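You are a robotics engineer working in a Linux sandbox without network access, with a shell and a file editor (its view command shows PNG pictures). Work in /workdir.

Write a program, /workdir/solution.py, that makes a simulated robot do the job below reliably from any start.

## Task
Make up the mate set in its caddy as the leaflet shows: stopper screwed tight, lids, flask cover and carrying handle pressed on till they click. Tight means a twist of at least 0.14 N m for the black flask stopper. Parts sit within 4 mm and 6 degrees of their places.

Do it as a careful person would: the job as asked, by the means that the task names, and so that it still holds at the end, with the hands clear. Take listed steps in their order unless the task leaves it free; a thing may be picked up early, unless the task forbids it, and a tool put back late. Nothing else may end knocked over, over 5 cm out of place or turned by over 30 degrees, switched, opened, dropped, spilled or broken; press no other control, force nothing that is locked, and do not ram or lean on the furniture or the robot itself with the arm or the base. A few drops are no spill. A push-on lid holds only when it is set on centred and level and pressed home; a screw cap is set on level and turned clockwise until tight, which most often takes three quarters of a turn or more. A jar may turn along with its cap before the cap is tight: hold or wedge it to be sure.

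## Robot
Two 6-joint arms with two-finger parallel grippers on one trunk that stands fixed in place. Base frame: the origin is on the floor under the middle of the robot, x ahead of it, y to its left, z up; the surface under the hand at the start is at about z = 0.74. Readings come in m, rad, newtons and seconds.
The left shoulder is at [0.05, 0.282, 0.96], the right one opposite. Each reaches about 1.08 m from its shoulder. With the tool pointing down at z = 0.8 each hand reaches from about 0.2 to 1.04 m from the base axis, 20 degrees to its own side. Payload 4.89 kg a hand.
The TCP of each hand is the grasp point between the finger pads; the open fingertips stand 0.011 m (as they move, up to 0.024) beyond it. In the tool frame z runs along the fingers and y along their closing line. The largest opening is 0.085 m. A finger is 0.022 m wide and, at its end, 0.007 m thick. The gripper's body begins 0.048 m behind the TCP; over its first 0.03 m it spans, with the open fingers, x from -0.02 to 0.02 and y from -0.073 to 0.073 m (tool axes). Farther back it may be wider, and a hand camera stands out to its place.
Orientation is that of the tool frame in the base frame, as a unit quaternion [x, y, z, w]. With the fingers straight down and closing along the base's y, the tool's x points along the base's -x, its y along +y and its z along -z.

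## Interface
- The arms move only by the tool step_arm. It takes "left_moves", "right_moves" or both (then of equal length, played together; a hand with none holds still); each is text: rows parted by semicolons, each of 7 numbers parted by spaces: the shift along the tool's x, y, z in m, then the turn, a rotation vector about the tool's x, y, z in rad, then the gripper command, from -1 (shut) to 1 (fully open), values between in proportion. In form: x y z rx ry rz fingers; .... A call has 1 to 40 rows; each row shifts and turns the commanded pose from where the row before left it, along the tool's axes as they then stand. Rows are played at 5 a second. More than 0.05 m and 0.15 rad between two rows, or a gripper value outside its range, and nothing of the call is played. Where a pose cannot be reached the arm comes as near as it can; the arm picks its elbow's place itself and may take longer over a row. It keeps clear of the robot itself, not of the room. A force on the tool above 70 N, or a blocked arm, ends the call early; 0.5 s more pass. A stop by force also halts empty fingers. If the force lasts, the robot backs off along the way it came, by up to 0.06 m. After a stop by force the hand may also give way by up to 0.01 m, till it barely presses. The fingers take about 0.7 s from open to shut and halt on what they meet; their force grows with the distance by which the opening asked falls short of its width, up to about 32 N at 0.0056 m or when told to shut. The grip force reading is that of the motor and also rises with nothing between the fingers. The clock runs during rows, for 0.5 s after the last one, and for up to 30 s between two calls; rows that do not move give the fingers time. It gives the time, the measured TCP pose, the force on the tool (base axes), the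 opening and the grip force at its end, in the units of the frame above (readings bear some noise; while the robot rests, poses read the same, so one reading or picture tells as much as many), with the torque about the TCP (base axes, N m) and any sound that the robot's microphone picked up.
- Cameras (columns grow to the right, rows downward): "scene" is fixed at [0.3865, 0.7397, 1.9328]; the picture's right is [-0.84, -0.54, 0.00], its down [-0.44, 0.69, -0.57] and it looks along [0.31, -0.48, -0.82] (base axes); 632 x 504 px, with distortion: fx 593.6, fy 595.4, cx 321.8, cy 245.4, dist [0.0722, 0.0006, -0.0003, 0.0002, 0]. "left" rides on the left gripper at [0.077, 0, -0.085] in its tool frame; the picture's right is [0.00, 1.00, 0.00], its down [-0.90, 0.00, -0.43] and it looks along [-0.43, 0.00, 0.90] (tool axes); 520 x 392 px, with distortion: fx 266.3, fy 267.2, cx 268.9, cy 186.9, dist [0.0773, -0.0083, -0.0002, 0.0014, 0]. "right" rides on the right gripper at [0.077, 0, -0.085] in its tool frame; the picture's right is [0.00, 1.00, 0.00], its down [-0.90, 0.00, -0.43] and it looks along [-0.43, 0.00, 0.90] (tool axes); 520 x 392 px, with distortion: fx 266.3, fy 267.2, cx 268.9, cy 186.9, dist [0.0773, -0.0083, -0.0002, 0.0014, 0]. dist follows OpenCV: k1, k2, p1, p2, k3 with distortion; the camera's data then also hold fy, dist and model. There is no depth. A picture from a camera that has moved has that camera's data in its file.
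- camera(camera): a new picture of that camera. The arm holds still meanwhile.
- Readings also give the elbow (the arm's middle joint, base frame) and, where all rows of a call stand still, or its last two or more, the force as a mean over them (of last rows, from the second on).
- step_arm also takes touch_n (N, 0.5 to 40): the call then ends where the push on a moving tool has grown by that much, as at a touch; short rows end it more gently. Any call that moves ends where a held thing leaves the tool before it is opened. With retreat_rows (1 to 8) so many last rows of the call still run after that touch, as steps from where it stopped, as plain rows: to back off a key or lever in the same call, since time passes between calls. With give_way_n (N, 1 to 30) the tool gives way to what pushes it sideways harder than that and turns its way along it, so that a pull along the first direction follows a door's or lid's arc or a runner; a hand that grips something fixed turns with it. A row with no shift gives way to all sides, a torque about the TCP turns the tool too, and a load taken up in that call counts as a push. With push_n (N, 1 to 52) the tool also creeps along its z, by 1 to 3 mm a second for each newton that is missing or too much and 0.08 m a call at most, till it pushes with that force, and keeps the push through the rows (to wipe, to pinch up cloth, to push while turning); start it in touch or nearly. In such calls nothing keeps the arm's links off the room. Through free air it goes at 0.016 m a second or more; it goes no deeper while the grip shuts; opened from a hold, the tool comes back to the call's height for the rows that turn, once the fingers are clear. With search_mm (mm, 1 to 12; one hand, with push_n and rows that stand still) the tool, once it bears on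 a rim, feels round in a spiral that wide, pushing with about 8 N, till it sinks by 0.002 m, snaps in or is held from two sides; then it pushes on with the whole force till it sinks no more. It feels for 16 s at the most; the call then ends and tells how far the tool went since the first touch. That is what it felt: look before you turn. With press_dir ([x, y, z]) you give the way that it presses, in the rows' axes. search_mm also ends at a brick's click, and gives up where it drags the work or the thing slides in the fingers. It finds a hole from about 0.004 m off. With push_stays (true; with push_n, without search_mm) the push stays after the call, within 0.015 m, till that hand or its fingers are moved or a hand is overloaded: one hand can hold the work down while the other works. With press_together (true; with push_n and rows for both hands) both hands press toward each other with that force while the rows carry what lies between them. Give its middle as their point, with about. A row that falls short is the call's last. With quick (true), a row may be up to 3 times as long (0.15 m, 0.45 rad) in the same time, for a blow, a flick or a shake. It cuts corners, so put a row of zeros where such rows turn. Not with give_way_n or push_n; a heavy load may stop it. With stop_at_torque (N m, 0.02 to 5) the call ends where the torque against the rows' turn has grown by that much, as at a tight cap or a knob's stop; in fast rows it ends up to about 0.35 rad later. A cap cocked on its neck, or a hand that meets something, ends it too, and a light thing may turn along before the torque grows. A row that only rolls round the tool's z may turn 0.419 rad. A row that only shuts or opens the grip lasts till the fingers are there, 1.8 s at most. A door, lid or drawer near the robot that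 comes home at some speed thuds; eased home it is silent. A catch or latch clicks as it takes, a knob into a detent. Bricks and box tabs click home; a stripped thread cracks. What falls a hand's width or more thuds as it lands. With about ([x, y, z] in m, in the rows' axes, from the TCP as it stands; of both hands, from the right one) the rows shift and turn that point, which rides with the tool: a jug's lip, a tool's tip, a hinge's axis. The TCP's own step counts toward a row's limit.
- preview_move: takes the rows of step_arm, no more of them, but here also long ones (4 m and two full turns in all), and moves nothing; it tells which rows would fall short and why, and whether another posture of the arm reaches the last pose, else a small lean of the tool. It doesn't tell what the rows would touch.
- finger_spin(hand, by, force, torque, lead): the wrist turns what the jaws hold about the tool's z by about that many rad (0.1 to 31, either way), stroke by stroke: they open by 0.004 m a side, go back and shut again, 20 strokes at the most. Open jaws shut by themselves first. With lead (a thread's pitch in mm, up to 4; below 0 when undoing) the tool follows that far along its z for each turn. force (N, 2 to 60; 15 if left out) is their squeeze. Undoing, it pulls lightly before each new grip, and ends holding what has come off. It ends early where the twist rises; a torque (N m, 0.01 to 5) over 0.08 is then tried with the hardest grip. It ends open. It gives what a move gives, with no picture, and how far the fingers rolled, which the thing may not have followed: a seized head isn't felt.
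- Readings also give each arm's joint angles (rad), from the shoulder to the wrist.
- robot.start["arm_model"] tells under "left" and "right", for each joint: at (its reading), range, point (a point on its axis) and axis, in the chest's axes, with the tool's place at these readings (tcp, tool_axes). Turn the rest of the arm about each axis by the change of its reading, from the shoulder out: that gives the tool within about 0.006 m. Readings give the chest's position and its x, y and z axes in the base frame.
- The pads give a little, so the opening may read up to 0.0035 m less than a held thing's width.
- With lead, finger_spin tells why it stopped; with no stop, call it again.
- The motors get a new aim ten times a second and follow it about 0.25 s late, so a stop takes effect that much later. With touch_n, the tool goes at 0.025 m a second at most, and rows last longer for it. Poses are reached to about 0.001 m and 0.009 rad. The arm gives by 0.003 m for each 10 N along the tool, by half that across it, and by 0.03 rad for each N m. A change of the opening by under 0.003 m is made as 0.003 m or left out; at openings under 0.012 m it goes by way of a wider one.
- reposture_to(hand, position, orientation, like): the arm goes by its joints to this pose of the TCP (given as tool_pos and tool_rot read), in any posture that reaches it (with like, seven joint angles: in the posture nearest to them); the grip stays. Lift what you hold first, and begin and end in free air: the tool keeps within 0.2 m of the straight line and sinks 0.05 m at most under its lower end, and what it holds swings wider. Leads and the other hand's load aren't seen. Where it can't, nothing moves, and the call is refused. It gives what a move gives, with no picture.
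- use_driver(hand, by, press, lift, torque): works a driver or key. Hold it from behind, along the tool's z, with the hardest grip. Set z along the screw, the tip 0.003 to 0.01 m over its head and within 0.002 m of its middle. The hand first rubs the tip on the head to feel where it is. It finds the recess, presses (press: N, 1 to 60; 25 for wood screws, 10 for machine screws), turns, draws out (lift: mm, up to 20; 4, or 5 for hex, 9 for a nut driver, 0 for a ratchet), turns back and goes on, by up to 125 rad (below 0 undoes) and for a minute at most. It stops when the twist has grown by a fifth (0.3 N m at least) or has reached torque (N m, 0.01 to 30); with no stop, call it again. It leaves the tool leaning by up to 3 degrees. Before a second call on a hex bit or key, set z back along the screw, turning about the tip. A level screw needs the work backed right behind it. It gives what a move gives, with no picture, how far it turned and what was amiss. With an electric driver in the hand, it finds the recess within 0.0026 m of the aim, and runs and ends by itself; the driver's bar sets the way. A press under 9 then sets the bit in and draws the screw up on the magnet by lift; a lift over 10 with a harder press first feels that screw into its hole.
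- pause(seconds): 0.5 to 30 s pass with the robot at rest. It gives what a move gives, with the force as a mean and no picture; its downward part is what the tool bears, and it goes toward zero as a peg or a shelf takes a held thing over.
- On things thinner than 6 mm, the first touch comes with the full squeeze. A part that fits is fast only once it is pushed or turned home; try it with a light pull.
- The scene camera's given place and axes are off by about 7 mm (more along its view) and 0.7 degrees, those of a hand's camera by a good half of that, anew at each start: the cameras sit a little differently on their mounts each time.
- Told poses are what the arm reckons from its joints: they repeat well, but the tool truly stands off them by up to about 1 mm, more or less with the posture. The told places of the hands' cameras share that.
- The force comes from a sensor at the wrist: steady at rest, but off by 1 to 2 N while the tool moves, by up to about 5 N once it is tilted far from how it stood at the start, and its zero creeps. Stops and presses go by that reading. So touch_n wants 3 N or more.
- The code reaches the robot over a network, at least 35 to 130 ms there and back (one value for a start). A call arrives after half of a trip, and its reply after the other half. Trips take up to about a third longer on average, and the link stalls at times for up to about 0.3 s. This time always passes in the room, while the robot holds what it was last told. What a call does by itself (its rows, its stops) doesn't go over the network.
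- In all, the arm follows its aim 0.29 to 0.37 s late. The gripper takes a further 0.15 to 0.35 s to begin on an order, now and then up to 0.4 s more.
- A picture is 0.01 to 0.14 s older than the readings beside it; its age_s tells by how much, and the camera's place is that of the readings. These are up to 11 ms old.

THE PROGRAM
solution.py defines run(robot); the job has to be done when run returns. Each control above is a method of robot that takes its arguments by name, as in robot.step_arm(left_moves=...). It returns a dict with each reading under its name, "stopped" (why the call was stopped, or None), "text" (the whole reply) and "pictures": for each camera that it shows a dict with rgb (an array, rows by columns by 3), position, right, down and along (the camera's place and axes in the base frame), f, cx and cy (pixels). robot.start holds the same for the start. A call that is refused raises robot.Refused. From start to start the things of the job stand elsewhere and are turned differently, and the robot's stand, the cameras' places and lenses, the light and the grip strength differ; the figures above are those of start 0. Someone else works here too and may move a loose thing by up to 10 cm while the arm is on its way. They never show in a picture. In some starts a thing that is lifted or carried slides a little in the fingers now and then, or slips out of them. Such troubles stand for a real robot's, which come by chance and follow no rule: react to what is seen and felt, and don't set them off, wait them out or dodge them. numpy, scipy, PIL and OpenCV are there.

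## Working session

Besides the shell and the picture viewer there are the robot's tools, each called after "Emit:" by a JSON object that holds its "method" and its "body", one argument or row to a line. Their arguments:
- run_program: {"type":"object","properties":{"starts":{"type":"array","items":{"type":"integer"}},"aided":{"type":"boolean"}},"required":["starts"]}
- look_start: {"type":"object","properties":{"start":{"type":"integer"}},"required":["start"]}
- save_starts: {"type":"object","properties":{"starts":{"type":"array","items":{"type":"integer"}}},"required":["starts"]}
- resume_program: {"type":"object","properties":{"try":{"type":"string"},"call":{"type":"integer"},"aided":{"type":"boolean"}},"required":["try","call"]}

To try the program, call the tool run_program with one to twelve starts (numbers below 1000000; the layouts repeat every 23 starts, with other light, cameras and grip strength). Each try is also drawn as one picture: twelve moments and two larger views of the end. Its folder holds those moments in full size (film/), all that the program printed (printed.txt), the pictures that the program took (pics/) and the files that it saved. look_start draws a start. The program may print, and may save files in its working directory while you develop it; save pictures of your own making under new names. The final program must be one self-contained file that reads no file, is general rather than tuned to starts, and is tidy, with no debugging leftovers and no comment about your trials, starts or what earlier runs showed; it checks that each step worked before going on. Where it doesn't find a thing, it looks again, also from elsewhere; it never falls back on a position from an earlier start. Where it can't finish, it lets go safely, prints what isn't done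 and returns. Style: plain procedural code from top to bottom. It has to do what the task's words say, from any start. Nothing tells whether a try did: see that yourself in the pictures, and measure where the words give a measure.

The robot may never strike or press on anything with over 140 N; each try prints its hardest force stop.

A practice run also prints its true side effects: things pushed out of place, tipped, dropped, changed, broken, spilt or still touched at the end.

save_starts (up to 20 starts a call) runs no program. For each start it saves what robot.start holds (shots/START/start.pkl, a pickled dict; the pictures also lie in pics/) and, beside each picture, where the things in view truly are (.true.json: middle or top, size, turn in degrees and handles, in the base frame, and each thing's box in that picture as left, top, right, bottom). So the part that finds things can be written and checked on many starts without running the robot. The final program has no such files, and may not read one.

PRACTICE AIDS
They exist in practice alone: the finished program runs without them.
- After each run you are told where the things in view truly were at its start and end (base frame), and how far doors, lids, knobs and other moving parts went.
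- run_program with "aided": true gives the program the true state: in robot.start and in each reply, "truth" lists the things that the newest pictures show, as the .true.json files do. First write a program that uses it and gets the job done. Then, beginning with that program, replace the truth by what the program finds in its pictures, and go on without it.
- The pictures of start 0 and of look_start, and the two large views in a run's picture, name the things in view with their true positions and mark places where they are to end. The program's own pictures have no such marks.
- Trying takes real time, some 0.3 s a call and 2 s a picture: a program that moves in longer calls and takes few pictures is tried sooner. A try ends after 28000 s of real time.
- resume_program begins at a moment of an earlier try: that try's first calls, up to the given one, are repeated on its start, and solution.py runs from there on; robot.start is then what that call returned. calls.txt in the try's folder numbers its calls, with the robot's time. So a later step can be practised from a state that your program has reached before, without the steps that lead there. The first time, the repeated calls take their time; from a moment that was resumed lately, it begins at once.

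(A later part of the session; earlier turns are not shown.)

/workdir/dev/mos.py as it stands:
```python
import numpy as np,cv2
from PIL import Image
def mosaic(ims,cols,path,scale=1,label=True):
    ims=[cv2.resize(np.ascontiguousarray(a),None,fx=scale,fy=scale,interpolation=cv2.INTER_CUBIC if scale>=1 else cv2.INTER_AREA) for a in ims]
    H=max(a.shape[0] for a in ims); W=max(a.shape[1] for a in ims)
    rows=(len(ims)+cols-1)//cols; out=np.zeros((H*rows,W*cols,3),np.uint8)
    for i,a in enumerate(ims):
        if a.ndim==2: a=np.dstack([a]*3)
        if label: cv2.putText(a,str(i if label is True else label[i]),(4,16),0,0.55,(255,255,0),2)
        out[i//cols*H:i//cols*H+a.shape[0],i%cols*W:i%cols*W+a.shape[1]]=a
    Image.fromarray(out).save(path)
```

View /workdir/v/a.png

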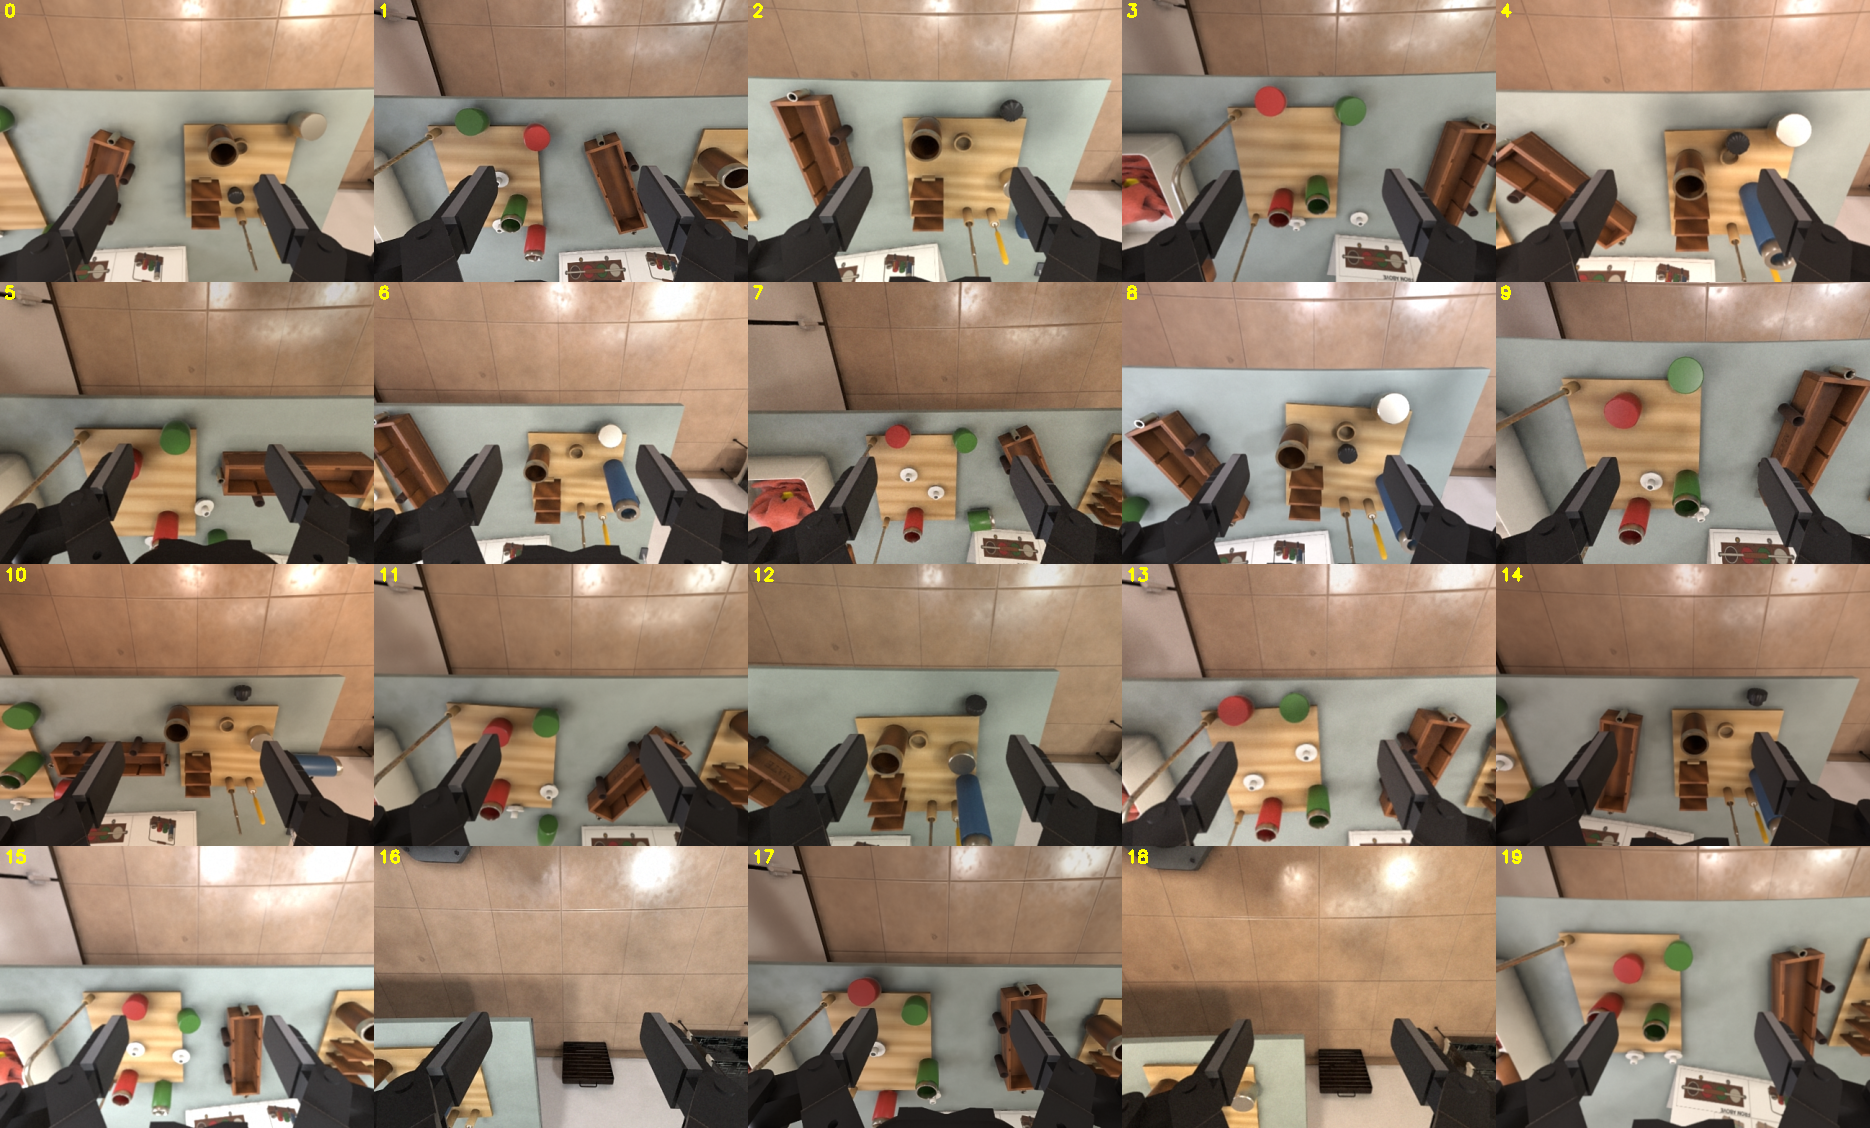

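```bash
cd /workdir
cat > dev/p1_geom.py <<'E'
"""Makes up the mate set in its caddy, in the order of the leaflet.

Every thing is a model of cylinders and boxes. The models are fitted to the edges in the hand cameras' pictures, and
the same models keep the arms clear of the room. Each step is looked at afterwards and done again if it did not hold.
"""
import cv2
import numpy as np
from scipy.spatial.transform import Rotation

MM = 0.001
X, Y, Z = np.eye(3)


class Trouble(Exception):
    """A step did not go as planned."""


# ---------------------------------------------------------------- poses (4 x 4 matrices)

def unit(v):
    return np.asarray(v, float) / np.linalg.norm(v)


def pose(at=(0, 0, 0), axes=None):
    T = np.eye(4)
    T[:3, 3] = at
    if axes is not None:
        T[:3, :3] = axes
    return T


def turn(vector):
    return pose(axes=cv2.Rodrigues(np.asarray(vector, float))[0])


def inverse(T):
    return pose(-T[:3, :3].T @ T[:3, 3], T[:3, :3].T)


def apply(T, points):
    return np.asarray(points) @ T[:3, :3].T + T[:3, 3]


def nudge(six):
    return pose(six[:3]) @ turn(six[3:])


def difference(A, B):
    """The shift and turn, in the axes of A, that lead from A to B."""
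    D = inverse(A) @ B
    return np.r_[D[:3, 3], Rotation.from_matrix(D[:3, :3]).as_rotvec()]


def angle(a, b):
    return np.arccos(np.clip(np.dot(a, b), -1, 1))


def swing(a, b):
    """The shortest turn that takes direction a to direction b."""
    across = np.cross(a, b)
    if np.linalg.norm(across) < 1e-9:
        across = np.cross(a, X if abs(a[0]) < 0.9 else Y)
    return turn(unit(across) * angle(a, b))


def heading(T):
    return np.arctan2(T[1, 0], T[0, 0])


def flat(x, y, z, yaw):
    return pose([x, y, z]) @ turn(Z * yaw)


def compass(yaw):
    return np.array([np.cos(yaw), np.sin(yaw), 0.0])


def circle(count):
    return np.arange(count) * 2 * np.pi / count
E
cat > dev/p2_shape.py <<'E'


# ---------------------------------------------------------------- models of the things (given in mm)

def rod(a, b, radius, colour=None, rims=''):
    """A cylinder from a to b; rims names the ends ('a', 'b') whose rim shows as an edge."""
    return dict(a=np.array(a) * MM, b=np.array(b) * MM, radius=radius * MM, colour=colour, rims=rims)


def drum(low, high, radius, colour=None, rims='ab', x=0, y=0):
    return rod([x, y, low], [x, y, high], radius, colour, rims)


def box(xs, ys, zs, colour=None):
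    low, high = np.sort(np.array([xs, ys, zs]) * MM, axis=1).T
    return dict(middle=(low + high) / 2, half=(high - low) / 2, colour=colour)


def spread(a, b, step):
    count = max(1, int(round(np.linalg.norm(b - a) / step)))
    return a + np.outer((np.arange(count) + 0.5) / count, b - a)


def line(a, b, step=4):
    points = spread(np.array(a) * MM, np.array(b) * MM, step * MM)
    return np.hstack([points, np.tile(unit(np.subtract(b, a)), (len(points), 1))])


def ring(middle, radius, axis=Z):
    turns = circle(int(np.clip(round(radius * 1.6), 12, 40)))
    u, v = swing(Z, axis)[:3, :2].T
    out = np.outer(np.cos(turns), u) + np.outer(np.sin(turns), v)
    return np.hstack([(np.array(middle) + out * radius) * MM, np.cross(axis, out)])


def frame(xs, ys, z, step=4):
    corners = [[xs[0], ys[0], z], [xs[1], ys[0], z], [xs[1], ys[1], z], [xs[0], ys[1], z]]
    return np.vstack([line(corners[i - 1], corners[i], step) for i in range(4)])


def cage(xs, ys, zs, step=4):
    posts = [line([x, y, zs[0]], [x, y, zs[1]], step) for x in xs for y in ys]
    return np.vstack([frame(xs, ys, zs[0], step), frame(xs, ys, zs[1], step)] + posts)


def model(rods=(), boxes=(), edges=(), hollow='', **more):
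    """Puts solids and edges together; hollow names the ends ('a', 'b') at which the rods are open."""
    edges, skin, colours = list(edges), [], []
    for r in rods:
        axis, size = unit(r['b'] - r['a']), r['radius'] / MM
        edges += [ring(r[end] / MM, size, axis) for end in r['rims']]
        points = [ring(c / MM, size, axis)[::3, :3] for c in spread(r['a'], r['b'], 9 * MM)]
        points += [ring(r[end] / MM, size * 0.7, axis)[::3, :3] for end in r['rims'] if end not in hollow]
        skin += points
        colours += [r['colour']] * sum(map(len, points))
    for b in boxes:
        ticks = [spread(-h * np.ones(1), h * np.ones(1), max(12 * MM, h / 6))[:, 0] for h in b['half']]
        for k in range(3):
            face = [[-b['half'][k], b['half'][k]] if i == k else ticks[i] for i in range(3)]
            skin.append(b['middle'] + np.stack(np.meshgrid(*face), -1).reshape(-1, 3))
            colours += [b['colour']] * len(skin[-1])
    m = dict(edges=np.vstack(edges), skin=np.vstack(skin), colours=np.array(colours, object), **more)
    m['start'] = np.array([r['a'] for r in rods]).reshape(-1, 3)
    m['axis'] = np.array([unit(r['b'] - r['a']) for r in rods]).reshape(-1, 3)
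    m['length'] = np.array([np.linalg.norm(r['b'] - r['a']) for r in rods])
    m['radius'] = np.array([r['radius'] for r in rods])
    m['middles'] = np.array([b['middle'] for b in boxes]).reshape(-1, 3)
    m['halves'] = np.array([b['half'] for b in boxes]).reshape(-1, 3)
    sides = [(k, c) for k, r in enumerate(rods) for c in spread(r['a'], r['b'], 4 * MM)]
    m['side_of'] = np.array([k for k, _ in sides], int)
    m['side_at'] = np.array([c for _, c in sides]).reshape(-1, 3)
    m['hull'] = np.vstack([m['edges'][:, :3], m['skin']])
    m['centre'] = (m['hull'].min(0) + m['hull'].max(0)) / 2
    m['reach'] = np.linalg.norm(m['hull'] - m['centre'], axis=1).max()
    return m


def distance(m, points):
    """Signed distance of points, given in the model's axes, from its solids."""
    best = np.full(len(points), np.inf)
    if len(m['radius']):
        d = points[:, None] - m['start']
        along = (d * m['axis']).sum(2)
        out = np.sqrt(np.maximum((d * d).sum(2) - along ** 2, 0)) - m['radius']
        over = np.abs(along - m['length'] / 2) - m['length'] / 2
        best = (np.hypot(np.maximum(out, 0), np.maximum(over, 0)) + np.minimum(np.maximum(out, over), 0)).min(1)
    if len(m['halves']):
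        d = np.abs(points[:, None] - m['middles']) - m['halves']
        best = np.minimum(best, (np.linalg.norm(np.maximum(d, 0), axis=2) + np.minimum(d.max(2), 0)).min(1))
    return best


def hidden(m, points, eye, grow):
    """Which points the model's solids, grown by that much, hide from the eye (all in the model's axes)."""
    rays = eye - points
    found = np.zeros(len(points), bool)
    if len(m['radius']):
        d = points[:, None] - m['start']
        along, rate = (d * m['axis']).sum(2), rays @ m['axis'].T + 1e-12
        a = (rays * rays).sum(1)[:, None] - rate ** 2 + 1e-12
        b = (d * rays[:, None]).sum(2) - along * rate
        root = b * b - a * ((d * d).sum(2) - along ** 2 - (m['radius'] + grow) ** 2)
        half = np.sqrt(np.maximum(root, 0))
        low, high = (-grow - along) / rate, (m['length'] + grow - along) / rate
        enter = np.maximum(np.maximum((-b - half) / a, np.minimum(low, high)), 0)
        leave = np.minimum(np.minimum((-b + half) / a, np.maximum(low, high)), 1)
        found |= ((root > 0) & (enter < leave)).any(1)
    if len(m['halves']):
        d, rate = m['middles'] - points[:, None], rays[:, None] + 1e-12
        low, high = (d - m['halves'] - grow) / rate, (d + m['halves'] + grow) / rate
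        found |= (np.maximum(np.minimum(low, high).max(2), 0) < np.minimum(np.maximum(low, high).min(2), 1)).any(1)
    return found


def outline(m, eye):
    """Points and directions of all edges of a model as seen from the eye, the sides of its rods included."""
    k = m['side_of']
    axis, radius = m['axis'][k], m['radius'][k][:, None]
    to_eye = eye - m['side_at']
    to_eye -= axis * (to_eye * axis).sum(1, keepdims=True)
    far = np.maximum(np.linalg.norm(to_eye, axis=1, keepdims=True), 1e-9)
    cosine = np.minimum(radius / far, 1)
    middle = m['side_at'] + to_eye / far * radius * cosine
    across = np.cross(axis, to_eye / far) * radius * np.sqrt(1 - cosine ** 2)
    points = np.vstack([m['edges'][:, :3], middle + across, middle - across])
    real = np.r_[np.ones(len(m['edges']), bool), cosine[:, 0] < 0.95, cosine[:, 0] < 0.95]
    return points, np.vstack([m['edges'][:, 3:], axis, axis]), real
E
cat > dev/shapefit.py <<'E'
# dev tool: fits shape parameters, poses and camera mounts to the edges of saved views
import pickle,sys
for f in ('p1_geom','p2_shape'): exec(open(f'/workdir/dev/{f}.py').read())
from mos import mosaic
CAMERA=pose([0.077,0,-0.085],np.array([[0,1,0],[-np.cos(0.445),0,-np.sin(0.445)],[-np.sin(0.445),0,np.cos(0.445)]]).T)
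def mkview(p,hand=None,w=None):
    u,_,vt=np.linalg.svd(np.column_stack([p['right'],p['down'],p['along']]))
    v=dict(p); v['told']=pose(p['position'],u@vt); v['img']=cv2.GaussianBlur(p['rgb'].astype(np.float32),(0,0),0.6)
    v['hand']=hand or p.get('hand'); v['w']=w if w is not None else p.get('w',0.0853); v['toolT']=v['told']@inverse(CAMERA)
    return v
def proj(v,P):
    x=P[:,:2]/np.maximum(P[:,2:],1e-3); r2=np.minimum((x*x).sum(1),4); k=v['dist']
    g=1+k[0]*r2+k[1]*r2*r2; a,b=x.T
    return np.c_[(a*g+2*k[2]*a*b+k[3]*(r2+2*a*a))*v['f']+v['cx'],(b*g+k[2]*(r2+2*b*b)+2*k[3]*a*b)*v['fy']+v['cy']]
def tip(w): return 0.011+np.sqrt(0.0575**2-(w/2-0.0057)**2)-0.044
def gripper_block(w):
    t=tip(w)/MM; h=w/2/MM; rods=[];boxes=[]
    for s in (1,-1):
        boxes+=[box((-11,11),(s*h,s*(h+7.5)),(t-37.5,t)),box((-13,13),(s*(h+5),s*(h+14)),(t-50,t-8)),box((-19,19),(s*(h+0),s*(h+31)),(t-58,t-36))]
        for x in (-13,0,13): rods+=[rod([x,s*13,-77],[x,s*(h+7.5),t-44],8),rod([x,s*62,-88],[x,s*(h+25),t-51],8)]
    boxes.append(box((-32,32),(-45,45),(-138,-62)))
    return model(rods,boxes,[line([0,0,0],[0,0,1])])
def find(v,uv,n,span):
    s=np.arange(-span-1,span+1.01,0.5); t=np.c_[-n[:,1],n[:,0]]; prof=0
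    for k in (-1.5,0,1.5):
        g=(uv[:,None]+n[:,None]*s[None,:,None]+t[:,None]*k).astype(np.float32)
        prof=prof+cv2.remap(v['img'],g[...,0],g[...,1],cv2.INTER_LINEAR,borderMode=cv2.BORDER_REPLICATE)/3
    mag=np.linalg.norm(prof[:,2:]-prof[:,:-2],axis=2); s=s[1:-1]
    pk=(mag[:,1:-1]>=mag[:,2:])&(mag[:,1:-1]>mag[:,:-2])
    sc=pk*np.sqrt(mag[:,1:-1])*np.exp(-0.5*(s[1:-1]/span)**2); i=sc.argmax(1)+1; r=np.arange(len(uv))
    a,b,c=mag[r,i-1],mag[r,i],mag[r,i+1]
    return s[i]+0.25*(a-c)/np.minimum(a-2*b+c,-1e-6), np.where(sc.max(1)>0,b,0)
class Scene:
    # params: dict name->value (mm / deg); items(params,view)-> list of (name,model,T world,fit?)
    def __init__(s,views,params,items): s.views=views; s.P=dict(params); s.items=items; s.cache={}
    def cam(s,P,v):
        h=v.get('mount',v['hand']); x=np.array([P.get(f'{h}{i}',0) for i in range(6)])*MM
        return v['told']@nudge(x)
    def samples(s,P,v,vis=True):
        C=s.cam(P,v); Ci=inverse(C); its=s.items(P,v); out=[]
        for name,m,T,use in its:
            if not use: continue
            p,t,ok=outline(m,apply(inverse(T),C[:3,3])); W=apply(T,p); Q=apply(Ci,W); uv=proj(v,Q)
            if not vis: out.append(uv); continue
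            d=proj(v,apply(Ci@T,p+t*1e-4))-uv; L=np.linalg.norm(d,axis=1); n=np.c_[d[:,1],-d[:,0]]/np.maximum(L,1e-9)[:,None]
            ok=ok&(Q[:,2]>0.02)&(uv>3).all(1)&(uv[:,0]<v['rgb'].shape[1]-4)&(uv[:,1]<v['rgb'].shape[0]-4)&(L*Q[:,2]/v['f']>0.25e-4)
            for n2,m2,T2,u2 in its:
                Ti=inverse(T2); ok&=~hidden(m2,apply(Ti,W),apply(Ti,C[:3,3]),-0.0003 if (n2==name or u2) else 0.001)
            out.append((uv,n,ok))
        if not vis: return np.vstack(out) if out else np.zeros((0,2))
        if not out: return np.zeros((0,2)),np.zeros((0,2)),np.zeros(0,bool)
        return [np.concatenate(a) for a in zip(*out)]
    def fit(s,free,spans=(6,4,3,2,2),show=True):
        free=[k for k in s.P if any(k==f or (f.endswith('*') and k.startswith(f[:-1])) for f in free)]
        for span in spans:
            J=[];D=[];W=[]
            for v in s.views:
                uv,n,ok=s.samples(s.P,v)
                if not ok.any(): continue
                d,mag=find(v,uv[ok],n[ok],span); cols=[]
                for k in free:
                    P=dict(s.P); P[k]+=1e-3; u2=s.samples(P,v,False)
                    cols.append(((u2-uv)*n).sum(1)[ok]/1e-3 if len(u2)==len(uv) else np.zeros(ok.sum()))
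                J.append(np.array(cols).T); D.append(d); W.append(mag**2/(mag**2+12**2))
            J=np.vstack(J);D=np.concatenate(D);W=np.concatenate(W); x=np.zeros(len(free))
            for it in range(8):
                w=W/(1+((D-J@x)/(span*(0.25 if it>2 else 0.6)))**2)**2
                H=J.T@(J*w[:,None])+np.eye(len(free))*0.05; x=np.linalg.solve(H,J.T@(w*D))
            for k,a in zip(free,x): s.P[k]+=a
        e=D-J@x; sd=np.sqrt(np.diag(np.linalg.inv(H)))*0.5
        if show: print('n',len(D),'in1px %.2f'%((abs(e)<1)&(W>0.2)).mean(),'med %.2f'%np.median(abs(e)),' '.join('%s=%.2f%s'%(k,s.P[k],'' if q<0.2 else '(%.1f)'%q) for k,q in zip(free,sd)))
    def draw(s,idx,path,cols=2,scale=2,crop=None):
        ims=[]
        for j,i in enumerate(idx):
            v=s.views[i]; im=cv2.resize(v['rgb'],None,fx=scale,fy=scale,interpolation=cv2.INTER_CUBIC); uv,n,ok=s.samples(s.P,v)
            for u in uv[ok]: cv2.circle(im,tuple(np.round(((u+0.5)*scale-0.5)*16).astype(int)),12,(0,255,255),-1,cv2.LINE_AA,4)
            if crop=='auto' and ok.any():
                a=np.maximum(uv[ok].min(0)-12,0)*scale; b=(uv[ok].max(0)+12)*scale; im=im[int(a[1]):int(b[1]),int(a[0]):int(b[0])]
            elif crop: c=crop[j]; im=im[c[1]*scale:c[3]*scale,c[0]*scale:c[2]*scale]
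            ims.append(im)
        mosaic(ims,cols,path,label=list(idx))
import functools
gripper_block=functools.lru_cache(None)(gripper_block)
def PT(P,k): return pose(np.array([P[k+'x'],P[k+'y'],P[k+'z']])*MM)@turn(np.radians([P.get(k+'a',0),P.get(k+'b',0),0]))@turn(Z*np.radians(P.get(k+'c',0)))
E
cat > dev/fit1.py <<'E'
import sys; sys.path.insert(0,'/workdir/dev')
from shapefit import *
o=pickle.load(open('/workdir/runs/006_start16/views.pkl','rb'))[:-1]
V=[mkview(p) for p in o]
@functools.lru_cache(200)
def caddy(L,Wd,H,Li,Wi,tx,ty,tr,tb,th,sx,sr,sb,sh,px,sw,sd,tl,sl):
    rods=[drum(tl,th,tr,'dark','b',s*tx,-ty) for s in (1,-1)]+[drum(sl,sh,sr,'steel','b',s*sx,0) for s in (1,-1)]
    boxes=[box((-L,L),(s*Wi,s*Wd),(0,H)) for s in (1,-1)]+[box((s*Li,s*L),(-Wd,Wd),(0,H)) for s in (1,-1)]
    e=[cage((-L,L),(-Wd,Wd),(0,H)),frame((-Li,Li),(-Wi,Wi),H)]
    e+=[ring([s*tx,-ty,th],tb) for s in (1,-1)]+[ring([s*sx,0,sh],sb) for s in (1,-1)]
    for x in (-px,0,px):
        for s in (1,-1):
            for q in (1,-1): e+=[line([x+q*sw,s*Wi,25],[x+q*sw,s*Wi,H]),line([x+q*sw,s*(Wi+0.5),H],[x+q*sw,s*(sd-0.5),H],1.5)]
            e+=[line([x-2,s*sd,H],[x+2,s*sd,H],1.5)]
    return model(rods,boxes,e)
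CK=dict(L=140.5,Wd=40,H=50,Li=132.5,Wi=31.5,tx=68,ty=50.5,tr=10.5,tb=8,th=56,sx=148.5,sr=8,sb=5.5,sh=50,px=68,sw=3.6,sd=35.5,tl=3,sl=15)
P={**CK,'cx':822.7,'cy':-55.5,'cz':740,'cc':-4,'ca':0,'cb':0}
for h in ('left','right'):
    for i in range(6): P[f'{h}{i}']=0
def items(P,v): return [('c',caddy(*[P[k] for k in CK]),PT(P,'c'),1),('g',gripper_block(v['w']),v['toolT'],0)]
if __name__=='__main__':
    s=Scene(V[:11],P,items)
    s.fit(['cx','cy','cc','right*'],(10,8,6,4,4))
    s.fit(['cx','cy','cc','cz','right*','L','Wd','H'],(5,4,3))
    s.draw([3,4,7,9],'/workdir/v/a.png',2,2,[(60,60,480,280),(30,80,490,280),(120,0,440,392),(0,20,520,300)])
    pickle.dump(s.P,open('/workdir/dev/fit1.pkl','wb'))
E
time python3 dev/fit1.py
```

```text
n 5198 in1px 0.69 med 0.56 cx=823.82 cy=-55.20 cc=-3.67 right0=0.96 right1=3.14 right2=-2.49 right3=-3.67(0.2) right4=15.43(0.2) right5=-9.10
n 5262 in1px 0.78 med 0.44 L=141.12 Wd=39.99 H=50.00(2.2) cx=823.90 cy=-55.51 cz=737.26 cc=-3.64 right0=0.76 right1=2.14 right2=-0.04 right3=-3.38(0.2) right4=14.77(0.2) right5=-9.93
real	0m3.700s
user	0m3.452s
sys	0m0.242s
```

View /workdir/v/a.png

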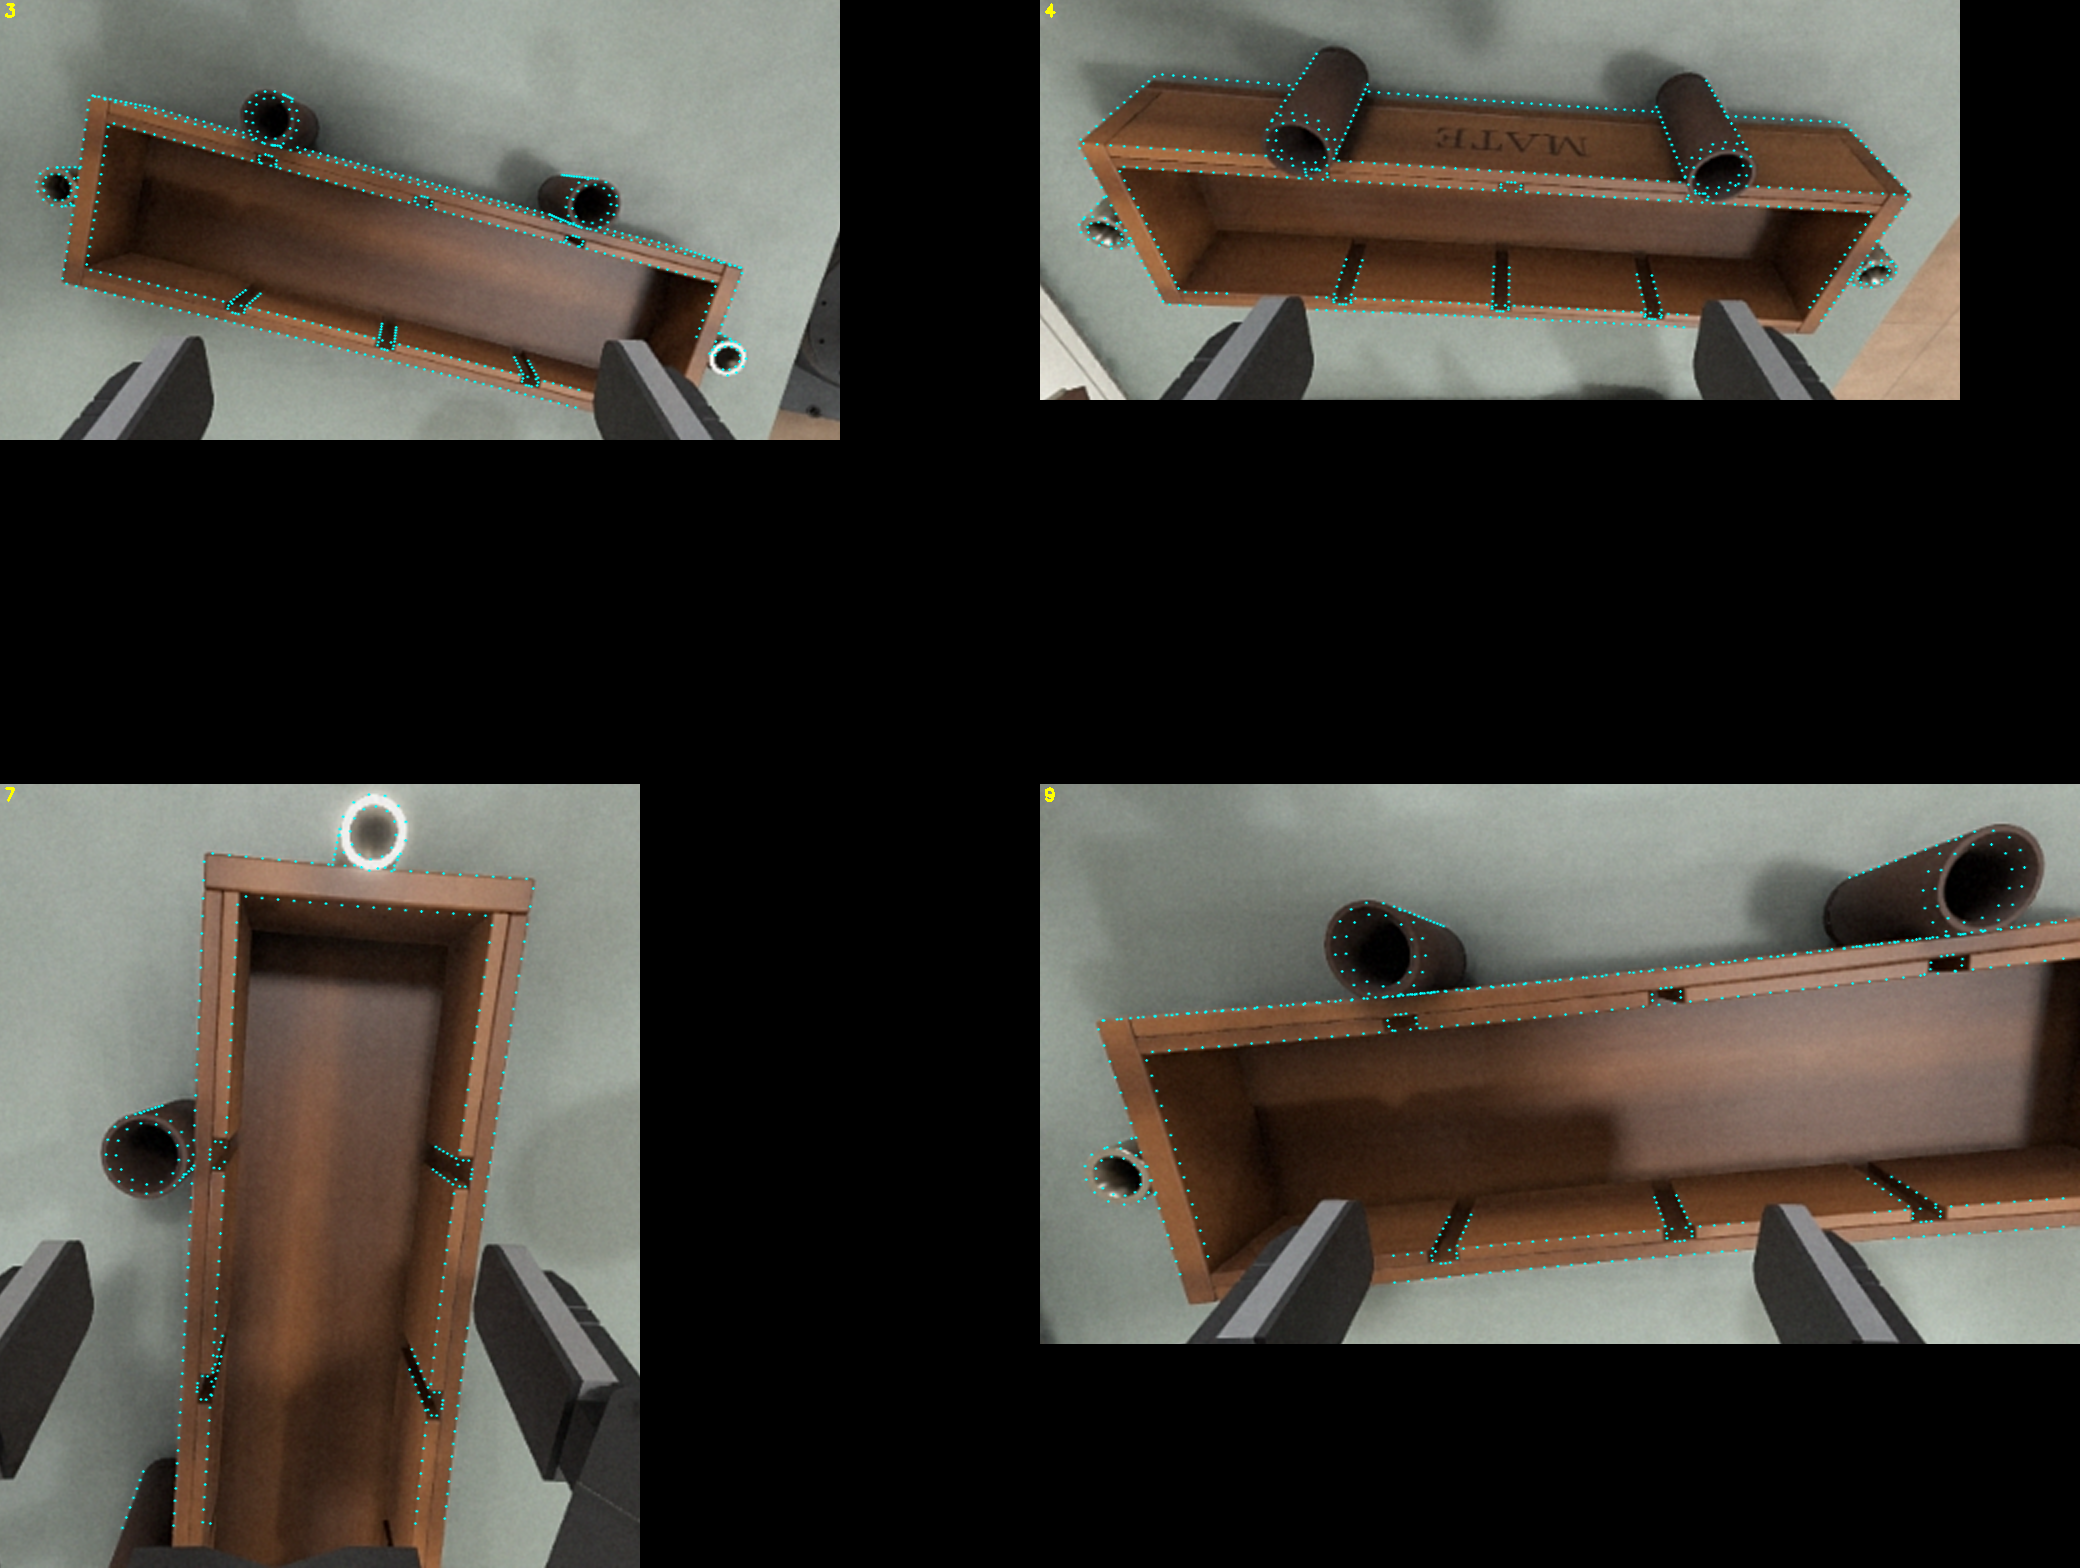

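```bash
cd /workdir; cat > dev/fit1b.py <<'E'
from fit1 import *
P=pickle.load(open('/workdir/dev/fit1.pkl','rb'))
P.update(cz=740.1,H=47.3,th=56.1,sh=47.1,Li=134.1,Wi=32.1,L=141.1,Wd=40.1,sd=35.6,tr=10.4)
s=Scene(V[:11],P,items)
s.fit(['cx','cy','cc','right*','L','Wd','H','th','sh'],(5,4,3))
s.fit(['cx','cy','cc','ca','cb','right*']+[k for k in CK if k not in('tl','sl')],(3,2,2,1.5))
s.fit(['cx','cy','cc','ca','cb','cz','right*']+[k for k in CK if k not in('tl','sl')],(2,1.5))
s.draw([4,9],'/workdir/v/a.png',1,2,[(30,80,490,280),(0,20,520,300)])
pickle.dump(s.P,open('/workdir/dev/fit1b.pkl','wb'))
E
cd dev; python3 fit1b.py
```

```text
n 5183 in1px 0.70 med 0.57 L=141.66 Wd=40.17 H=46.95 th=57.82 sh=47.75 cx=823.84 cy=-55.44 cc=-3.63 right0=0.78 right1=2.19 right2=-0.67 right3=-3.39(0.2) right4=14.64(0.2) right5=-10.65
n 5212 in1px 0.88 med 0.24 L=140.56 Wd=39.77 H=47.10 Li=133.09 Wi=31.02 tx=67.97 ty=49.93 tr=10.61 tb=9.18 th=57.20 sx=147.74 sr=7.75 sb=5.58 sh=47.36 px=68.04 sw=4.51 sd=34.99 cx=823.79 cy=-55.50 cc=-3.60 ca=-0.04 cb=0.08 right0=0.90 right1=2.30 right2=1.06 right3=-3.13(0.2) right4=14.36(0.2) right5=-10.39
n 5113 in1px 0.89 med 0.22 L=140.57 Wd=39.79 H=44.76 Li=133.08 Wi=31.02 tx=67.95 ty=49.93 tr=10.60 tb=9.17 th=54.90 sx=147.72 sr=7.75 sb=5.58 sh=45.06 px=68.03 sw=4.52 sd=34.99 cx=823.80 cy=-55.47 cz=742.54 cc=-3.60 ca=-0.02 cb=0.07 right0=0.95 right1=2.30 right2=0.96 right3=-3.43(0.2) right4=14.18(0.2) right5=-10.44
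```

View /workdir/v/a.png

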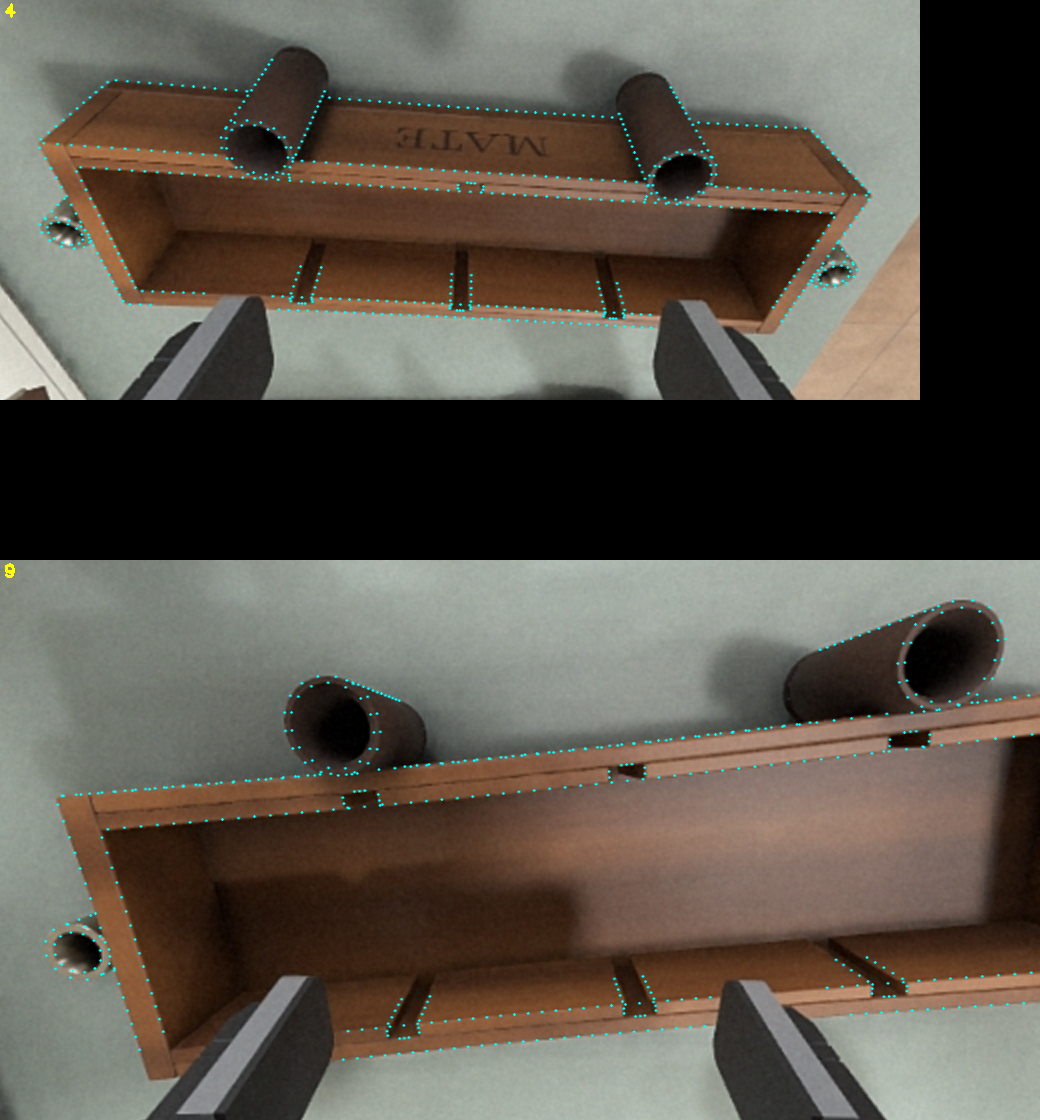

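```bash
cd /workdir
cat > dev/fit2.py <<'E'
from fit1 import *
P=pickle.load(open('/workdir/dev/fit1b.pkl','rb'))
@functools.lru_cache(200)
def pads(w,px,pn,pt,pl,pz,py):
    t=tip(w)/MM+pz; h=w/2/MM+py; e=[]
    for s in (1,-1):
        def L(a,b,n): 
            a=np.array(a)*MM; b=np.array(b)*MM
            return np.hstack([a+np.outer((np.arange(n)+.5)/n,b-a),np.tile(unit(b-a),(n,1))])
        e+=[L([px,s*h,t-pl+2],[px,s*h,t-6],10),L([px,s*(h+pt),t-pl+2],[px,s*(h+pt),t-6],10),L([px,s*(h+1),t-pl],[px,s*(h+pt-1),t-pl],4),
            L([-pn,s*h,t-pl+2],[-pn,s*h,t-6],10),L([-5,s*h,t],[5,s*h,t],5)]
    return model([],[box((0,1),(0,1),(-200,-199))],e)
PK=dict(px_=11,pn=11,pt=7,pl=37.5,pz=0,py=0)
P.update(PK)
def items2(P,v): return [('g',pads(v['w'],*[P[k] for k in PK]),v['toolT'],1)]
if __name__=='__main__':
    s=Scene(V[:11],P,items2)
    s.fit(list(PK),(4,3,2))
    s.draw([6],'/workdir/v/a.png',1,3,[(60,210,440,380)])
    for i in (16,18,12,15):
        o=pickle.load(open(f'/workdir/runs/007_start{i}/views.pkl','rb'))[-4:-1]
        s2=Scene([mkview(p,'left') for p in o],s.P,items2)
        s2.fit(['left0','left1','left2'],(16,12,8,4),False); s2.fit(['left*'],(3,2,2)); s2.fit(['left*','pz','py','pt','pl','pn'],(2,2))
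E
cd dev; python3 fit2.py
```

```text
n 858 in1px 0.88 med 0.08 px_=25.61(0.3) pn=-6.31(0.4) pt=3.93 pl=31.20(0.3) pz=-20.09(0.5) py=-8.53(0.2)
n 234 in1px 0.24 med 0.68 left0=-0.54 left1=0.82 left2=6.67 left3=-0.18(2.1) left4=-1.47(2.0) left5=3.26(1.6)
n 234 in1px 0.27 med 0.60 left0=-0.30 left1=1.35(0.7) left2=6.25(1.5) left3=-1.80(2.1) left4=-4.72(1.9) left5=3.87(1.5) pn=-5.41 pt=4.09 pl=32.83(0.5) pz=-19.49(1.6) py=-8.94
n 234 in1px 0.28 med 0.63 left0=-1.08 left1=2.94 left2=-1.12 left3=0.94(2.2) left4=-0.09(2.0) left5=2.61(1.9)
n 234 in1px 0.27 med 0.60 left0=-1.09 left1=3.49(0.7) left2=-0.74(1.5) left3=2.05(2.2) left4=1.14(2.0) left5=2.78(1.9) pn=-5.92(0.3) pt=3.63 pl=31.64(0.5) pz=-20.20(1.6) py=-8.79
n 234 in1px 0.40 med 0.66 left0=0.10 left1=2.06 left2=4.43 left3=1.55(2.0) left4=3.41(1.7) left5=0.73(1.3)
n 234 in1px 0.40 med 0.55 left0=-0.05 left1=2.49(0.7) left2=4.94(1.4) left3=2.64(2.1) left4=4.73(1.8) left5=0.13(1.7) pn=-6.11(0.2) pt=3.68 pl=31.11(0.3) pz=-20.37(1.6) py=-8.84
n 234 in1px 0.36 med 0.56 left0=-0.25 left1=0.14 left2=0.17 left3=2.13(2.1) left4=0.58(1.8) left5=0.43(1.4)
n 234 in1px 0.37 med 0.55 left0=-0.31 left1=-0.29(0.7) left2=0.38(1.5) left3=3.18(2.1) left4=0.88(1.8) left5=-0.15(1.4) pn=-6.31 pt=4.01 pl=30.08(0.7) pz=-20.47(1.6) py=-8.33
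```

View /workdir/v/a.png

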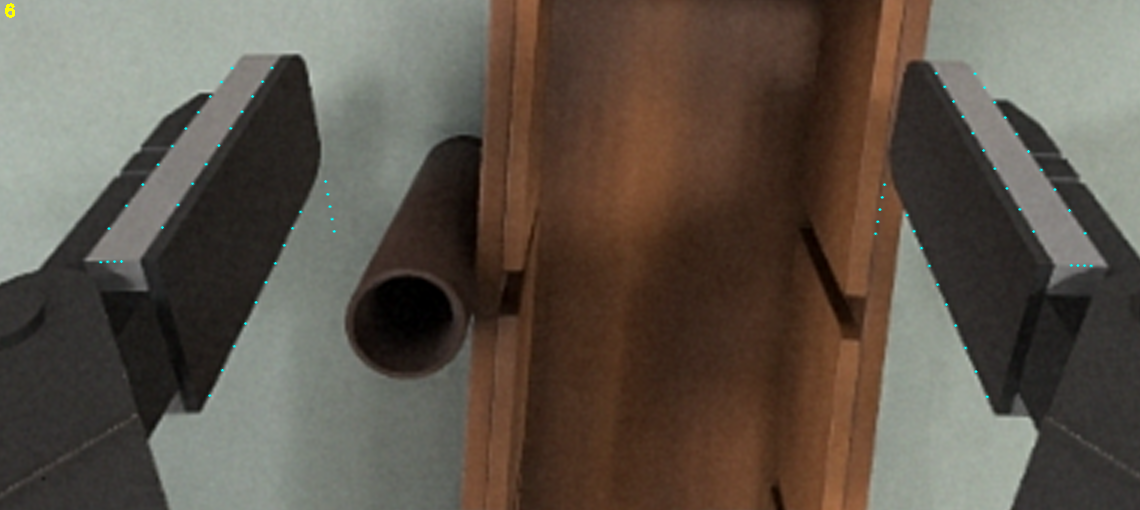

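```bash
cd /workdir; cat > dev/fit2.py <<'E'
from fit1 import *
P=pickle.load(open('/workdir/dev/fit1b.pkl','rb'))
@functools.lru_cache(200)
def pads(w,px,pn,ps,pt,pl,pz,py,pe):
    t=tip(w)/MM; h=w/2/MM; e=[]
    for s in (1,-1):
        def L(a,b,n): 
            a=np.array(a)*MM; b=np.array(b)*MM
            return np.hstack([a+np.outer((np.arange(n)+.5)/n,b-a),np.tile(unit(b-a),(n,1))])
        e+=[L([px,s*(h+ps),t-35],[px,s*(h+ps),t-6],10),L([px,s*(h+pt),t-35],[px,s*(h+pt),t-6],10),L([px,s*(h+2.5),t-pl],[px,s*(h+6.5),t-pl],4),
            L([-pn,s*(h+py),t-35],[-pn,s*(h+py),t-6],10),L([-5,s*(h+py),t+pz],[5,s*(h+py),t+pz],5),L([px,s*(h+2),t+pe],[px,s*(h+6),t+pe],4)]
    return model([],[box((0,1),(0,1),(-200,-199))],e)
PK=dict(px_=11,pn=11,ps=1.3,pt=7.6,pl=37.5,pz=0,py=0,pe=-1)
P.update(PK)
def items2(P,v): return [('g',pads(v['w'],*[P[k] for k in PK]),v['toolT'],1)]
def coarse(s,h):
    best=None
    G=[]
    for v in s.views:
        g=v['img'].mean(2); gx=cv2.GaussianBlur(cv2.Sobel(g,cv2.CV_32F,1,0),(0,0),1.2); gy=cv2.GaussianBlur(cv2.Sobel(g,cv2.CV_32F,0,1),(0,0),1.2)
        G.append((gx,gy,s.samples(s.P,v)[1]))
    for a in np.arange(-8,8.1,1):
        for b in np.arange(-8,8.1,1):
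            for c in np.arange(-8,8.1,1):
                P=dict(s.P); P.update({h+'0':a,h+'1':b,h+'2':c}); sc=0
                for v,(gx,gy,n) in list(zip(s.views,G))[:1]:
                    u=np.round(s.samples(P,v,False)).astype(int); u[:,1]=u[:,1].clip(0,391)
                    sc+=np.sqrt(abs(gx[u[:,1],u[:,0]]*n[:,0]+gy[u[:,1],u[:,0]]*n[:,1])).sum()
                if best is None or sc>best[0]: best=(sc,P)
    s.P=best[1]
if __name__=='__main__':
    s=Scene(V[:11],P,items2)
    s.fit(['ps'],(3,),False)
    s.draw([6],'/workdir/v/a.png',1,3,[(60,210,440,380)])
    VV=[];Q=dict(P)
    for i in (16,18,12,15):
        o=pickle.load(open(f'/workdir/runs/007_start{i}/views.pkl','rb'))[-4:-1]
        vs=[dict(mkview(p,'left'),mount=f'm{i}_') for p in o]; VV+=vs
        Q.update({f'm{i}_{k}':0 for k in range(6)})
        s2=Scene(vs,Q,items2); coarse(s2,f'm{i}_'); s2.fit([f'm{i}_*'],(4,3,2,2)); Q=s2.P
    s3=Scene(VV+V[:3],Q,items2); s3.fit(['m*','pz','py','pt','pl','ps','pe','pn'],(2,2,2))
E
cd dev; python3 fit2.py
```

```text
n 258 in1px 0.31 med 0.62 m16_0=-0.94(0.2) m16_1=0.84(0.2) m16_2=4.00 m16_3=-5.15(1.9) m16_4=-2.68(1.9) m16_5=-2.71(1.3)
n 258 in1px 0.68 med 0.18 m18_0=-4.35 m18_1=-1.58 m18_2=1.49 m18_3=-0.00(1.9) m18_4=5.21(1.5) m18_5=4.94(0.9)
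n 258 in1px 0.65 med 0.24 m12_0=2.22(0.2) m12_1=-0.09 m12_2=2.72 m12_3=-0.78(1.9) m12_4=5.00(1.5) m12_5=-4.26(1.1)
n 258 in1px 0.68 med 0.24 m15_0=-0.60(0.2) m15_1=-0.57 m15_2=0.74 m15_3=-1.15(1.9) m15_4=0.59(1.5) m15_5=-4.09(1.0)
n 1290 in1px 0.78 med 0.19 pn=10.75 ps=1.60 pt=6.74 pl=37.90 pz=-0.64 py=0.08 pe=-1.64 m16_0=-0.30(0.2) m16_1=1.06 m16_2=4.39 m16_3=-6.46(2.0) m16_4=-4.12(1.9) m16_5=-2.81(1.3) m18_0=-4.47 m18_1=-1.48 m18_2=0.40 m18_3=2.18(1.9) m18_4=5.99(1.3) m18_5=4.74(0.8) m12_0=1.79 m12_1=-0.08 m12_2=1.71 m12_3=-0.03(1.8) m12_4=8.02(1.3) m12_5=-6.07(0.8) m15_0=-0.55 m15_1=-0.48 m15_2=-0.27 m15_3=0.39(1.8) m15_4=0.34(1.3) m15_5=-3.75(0.8)
```

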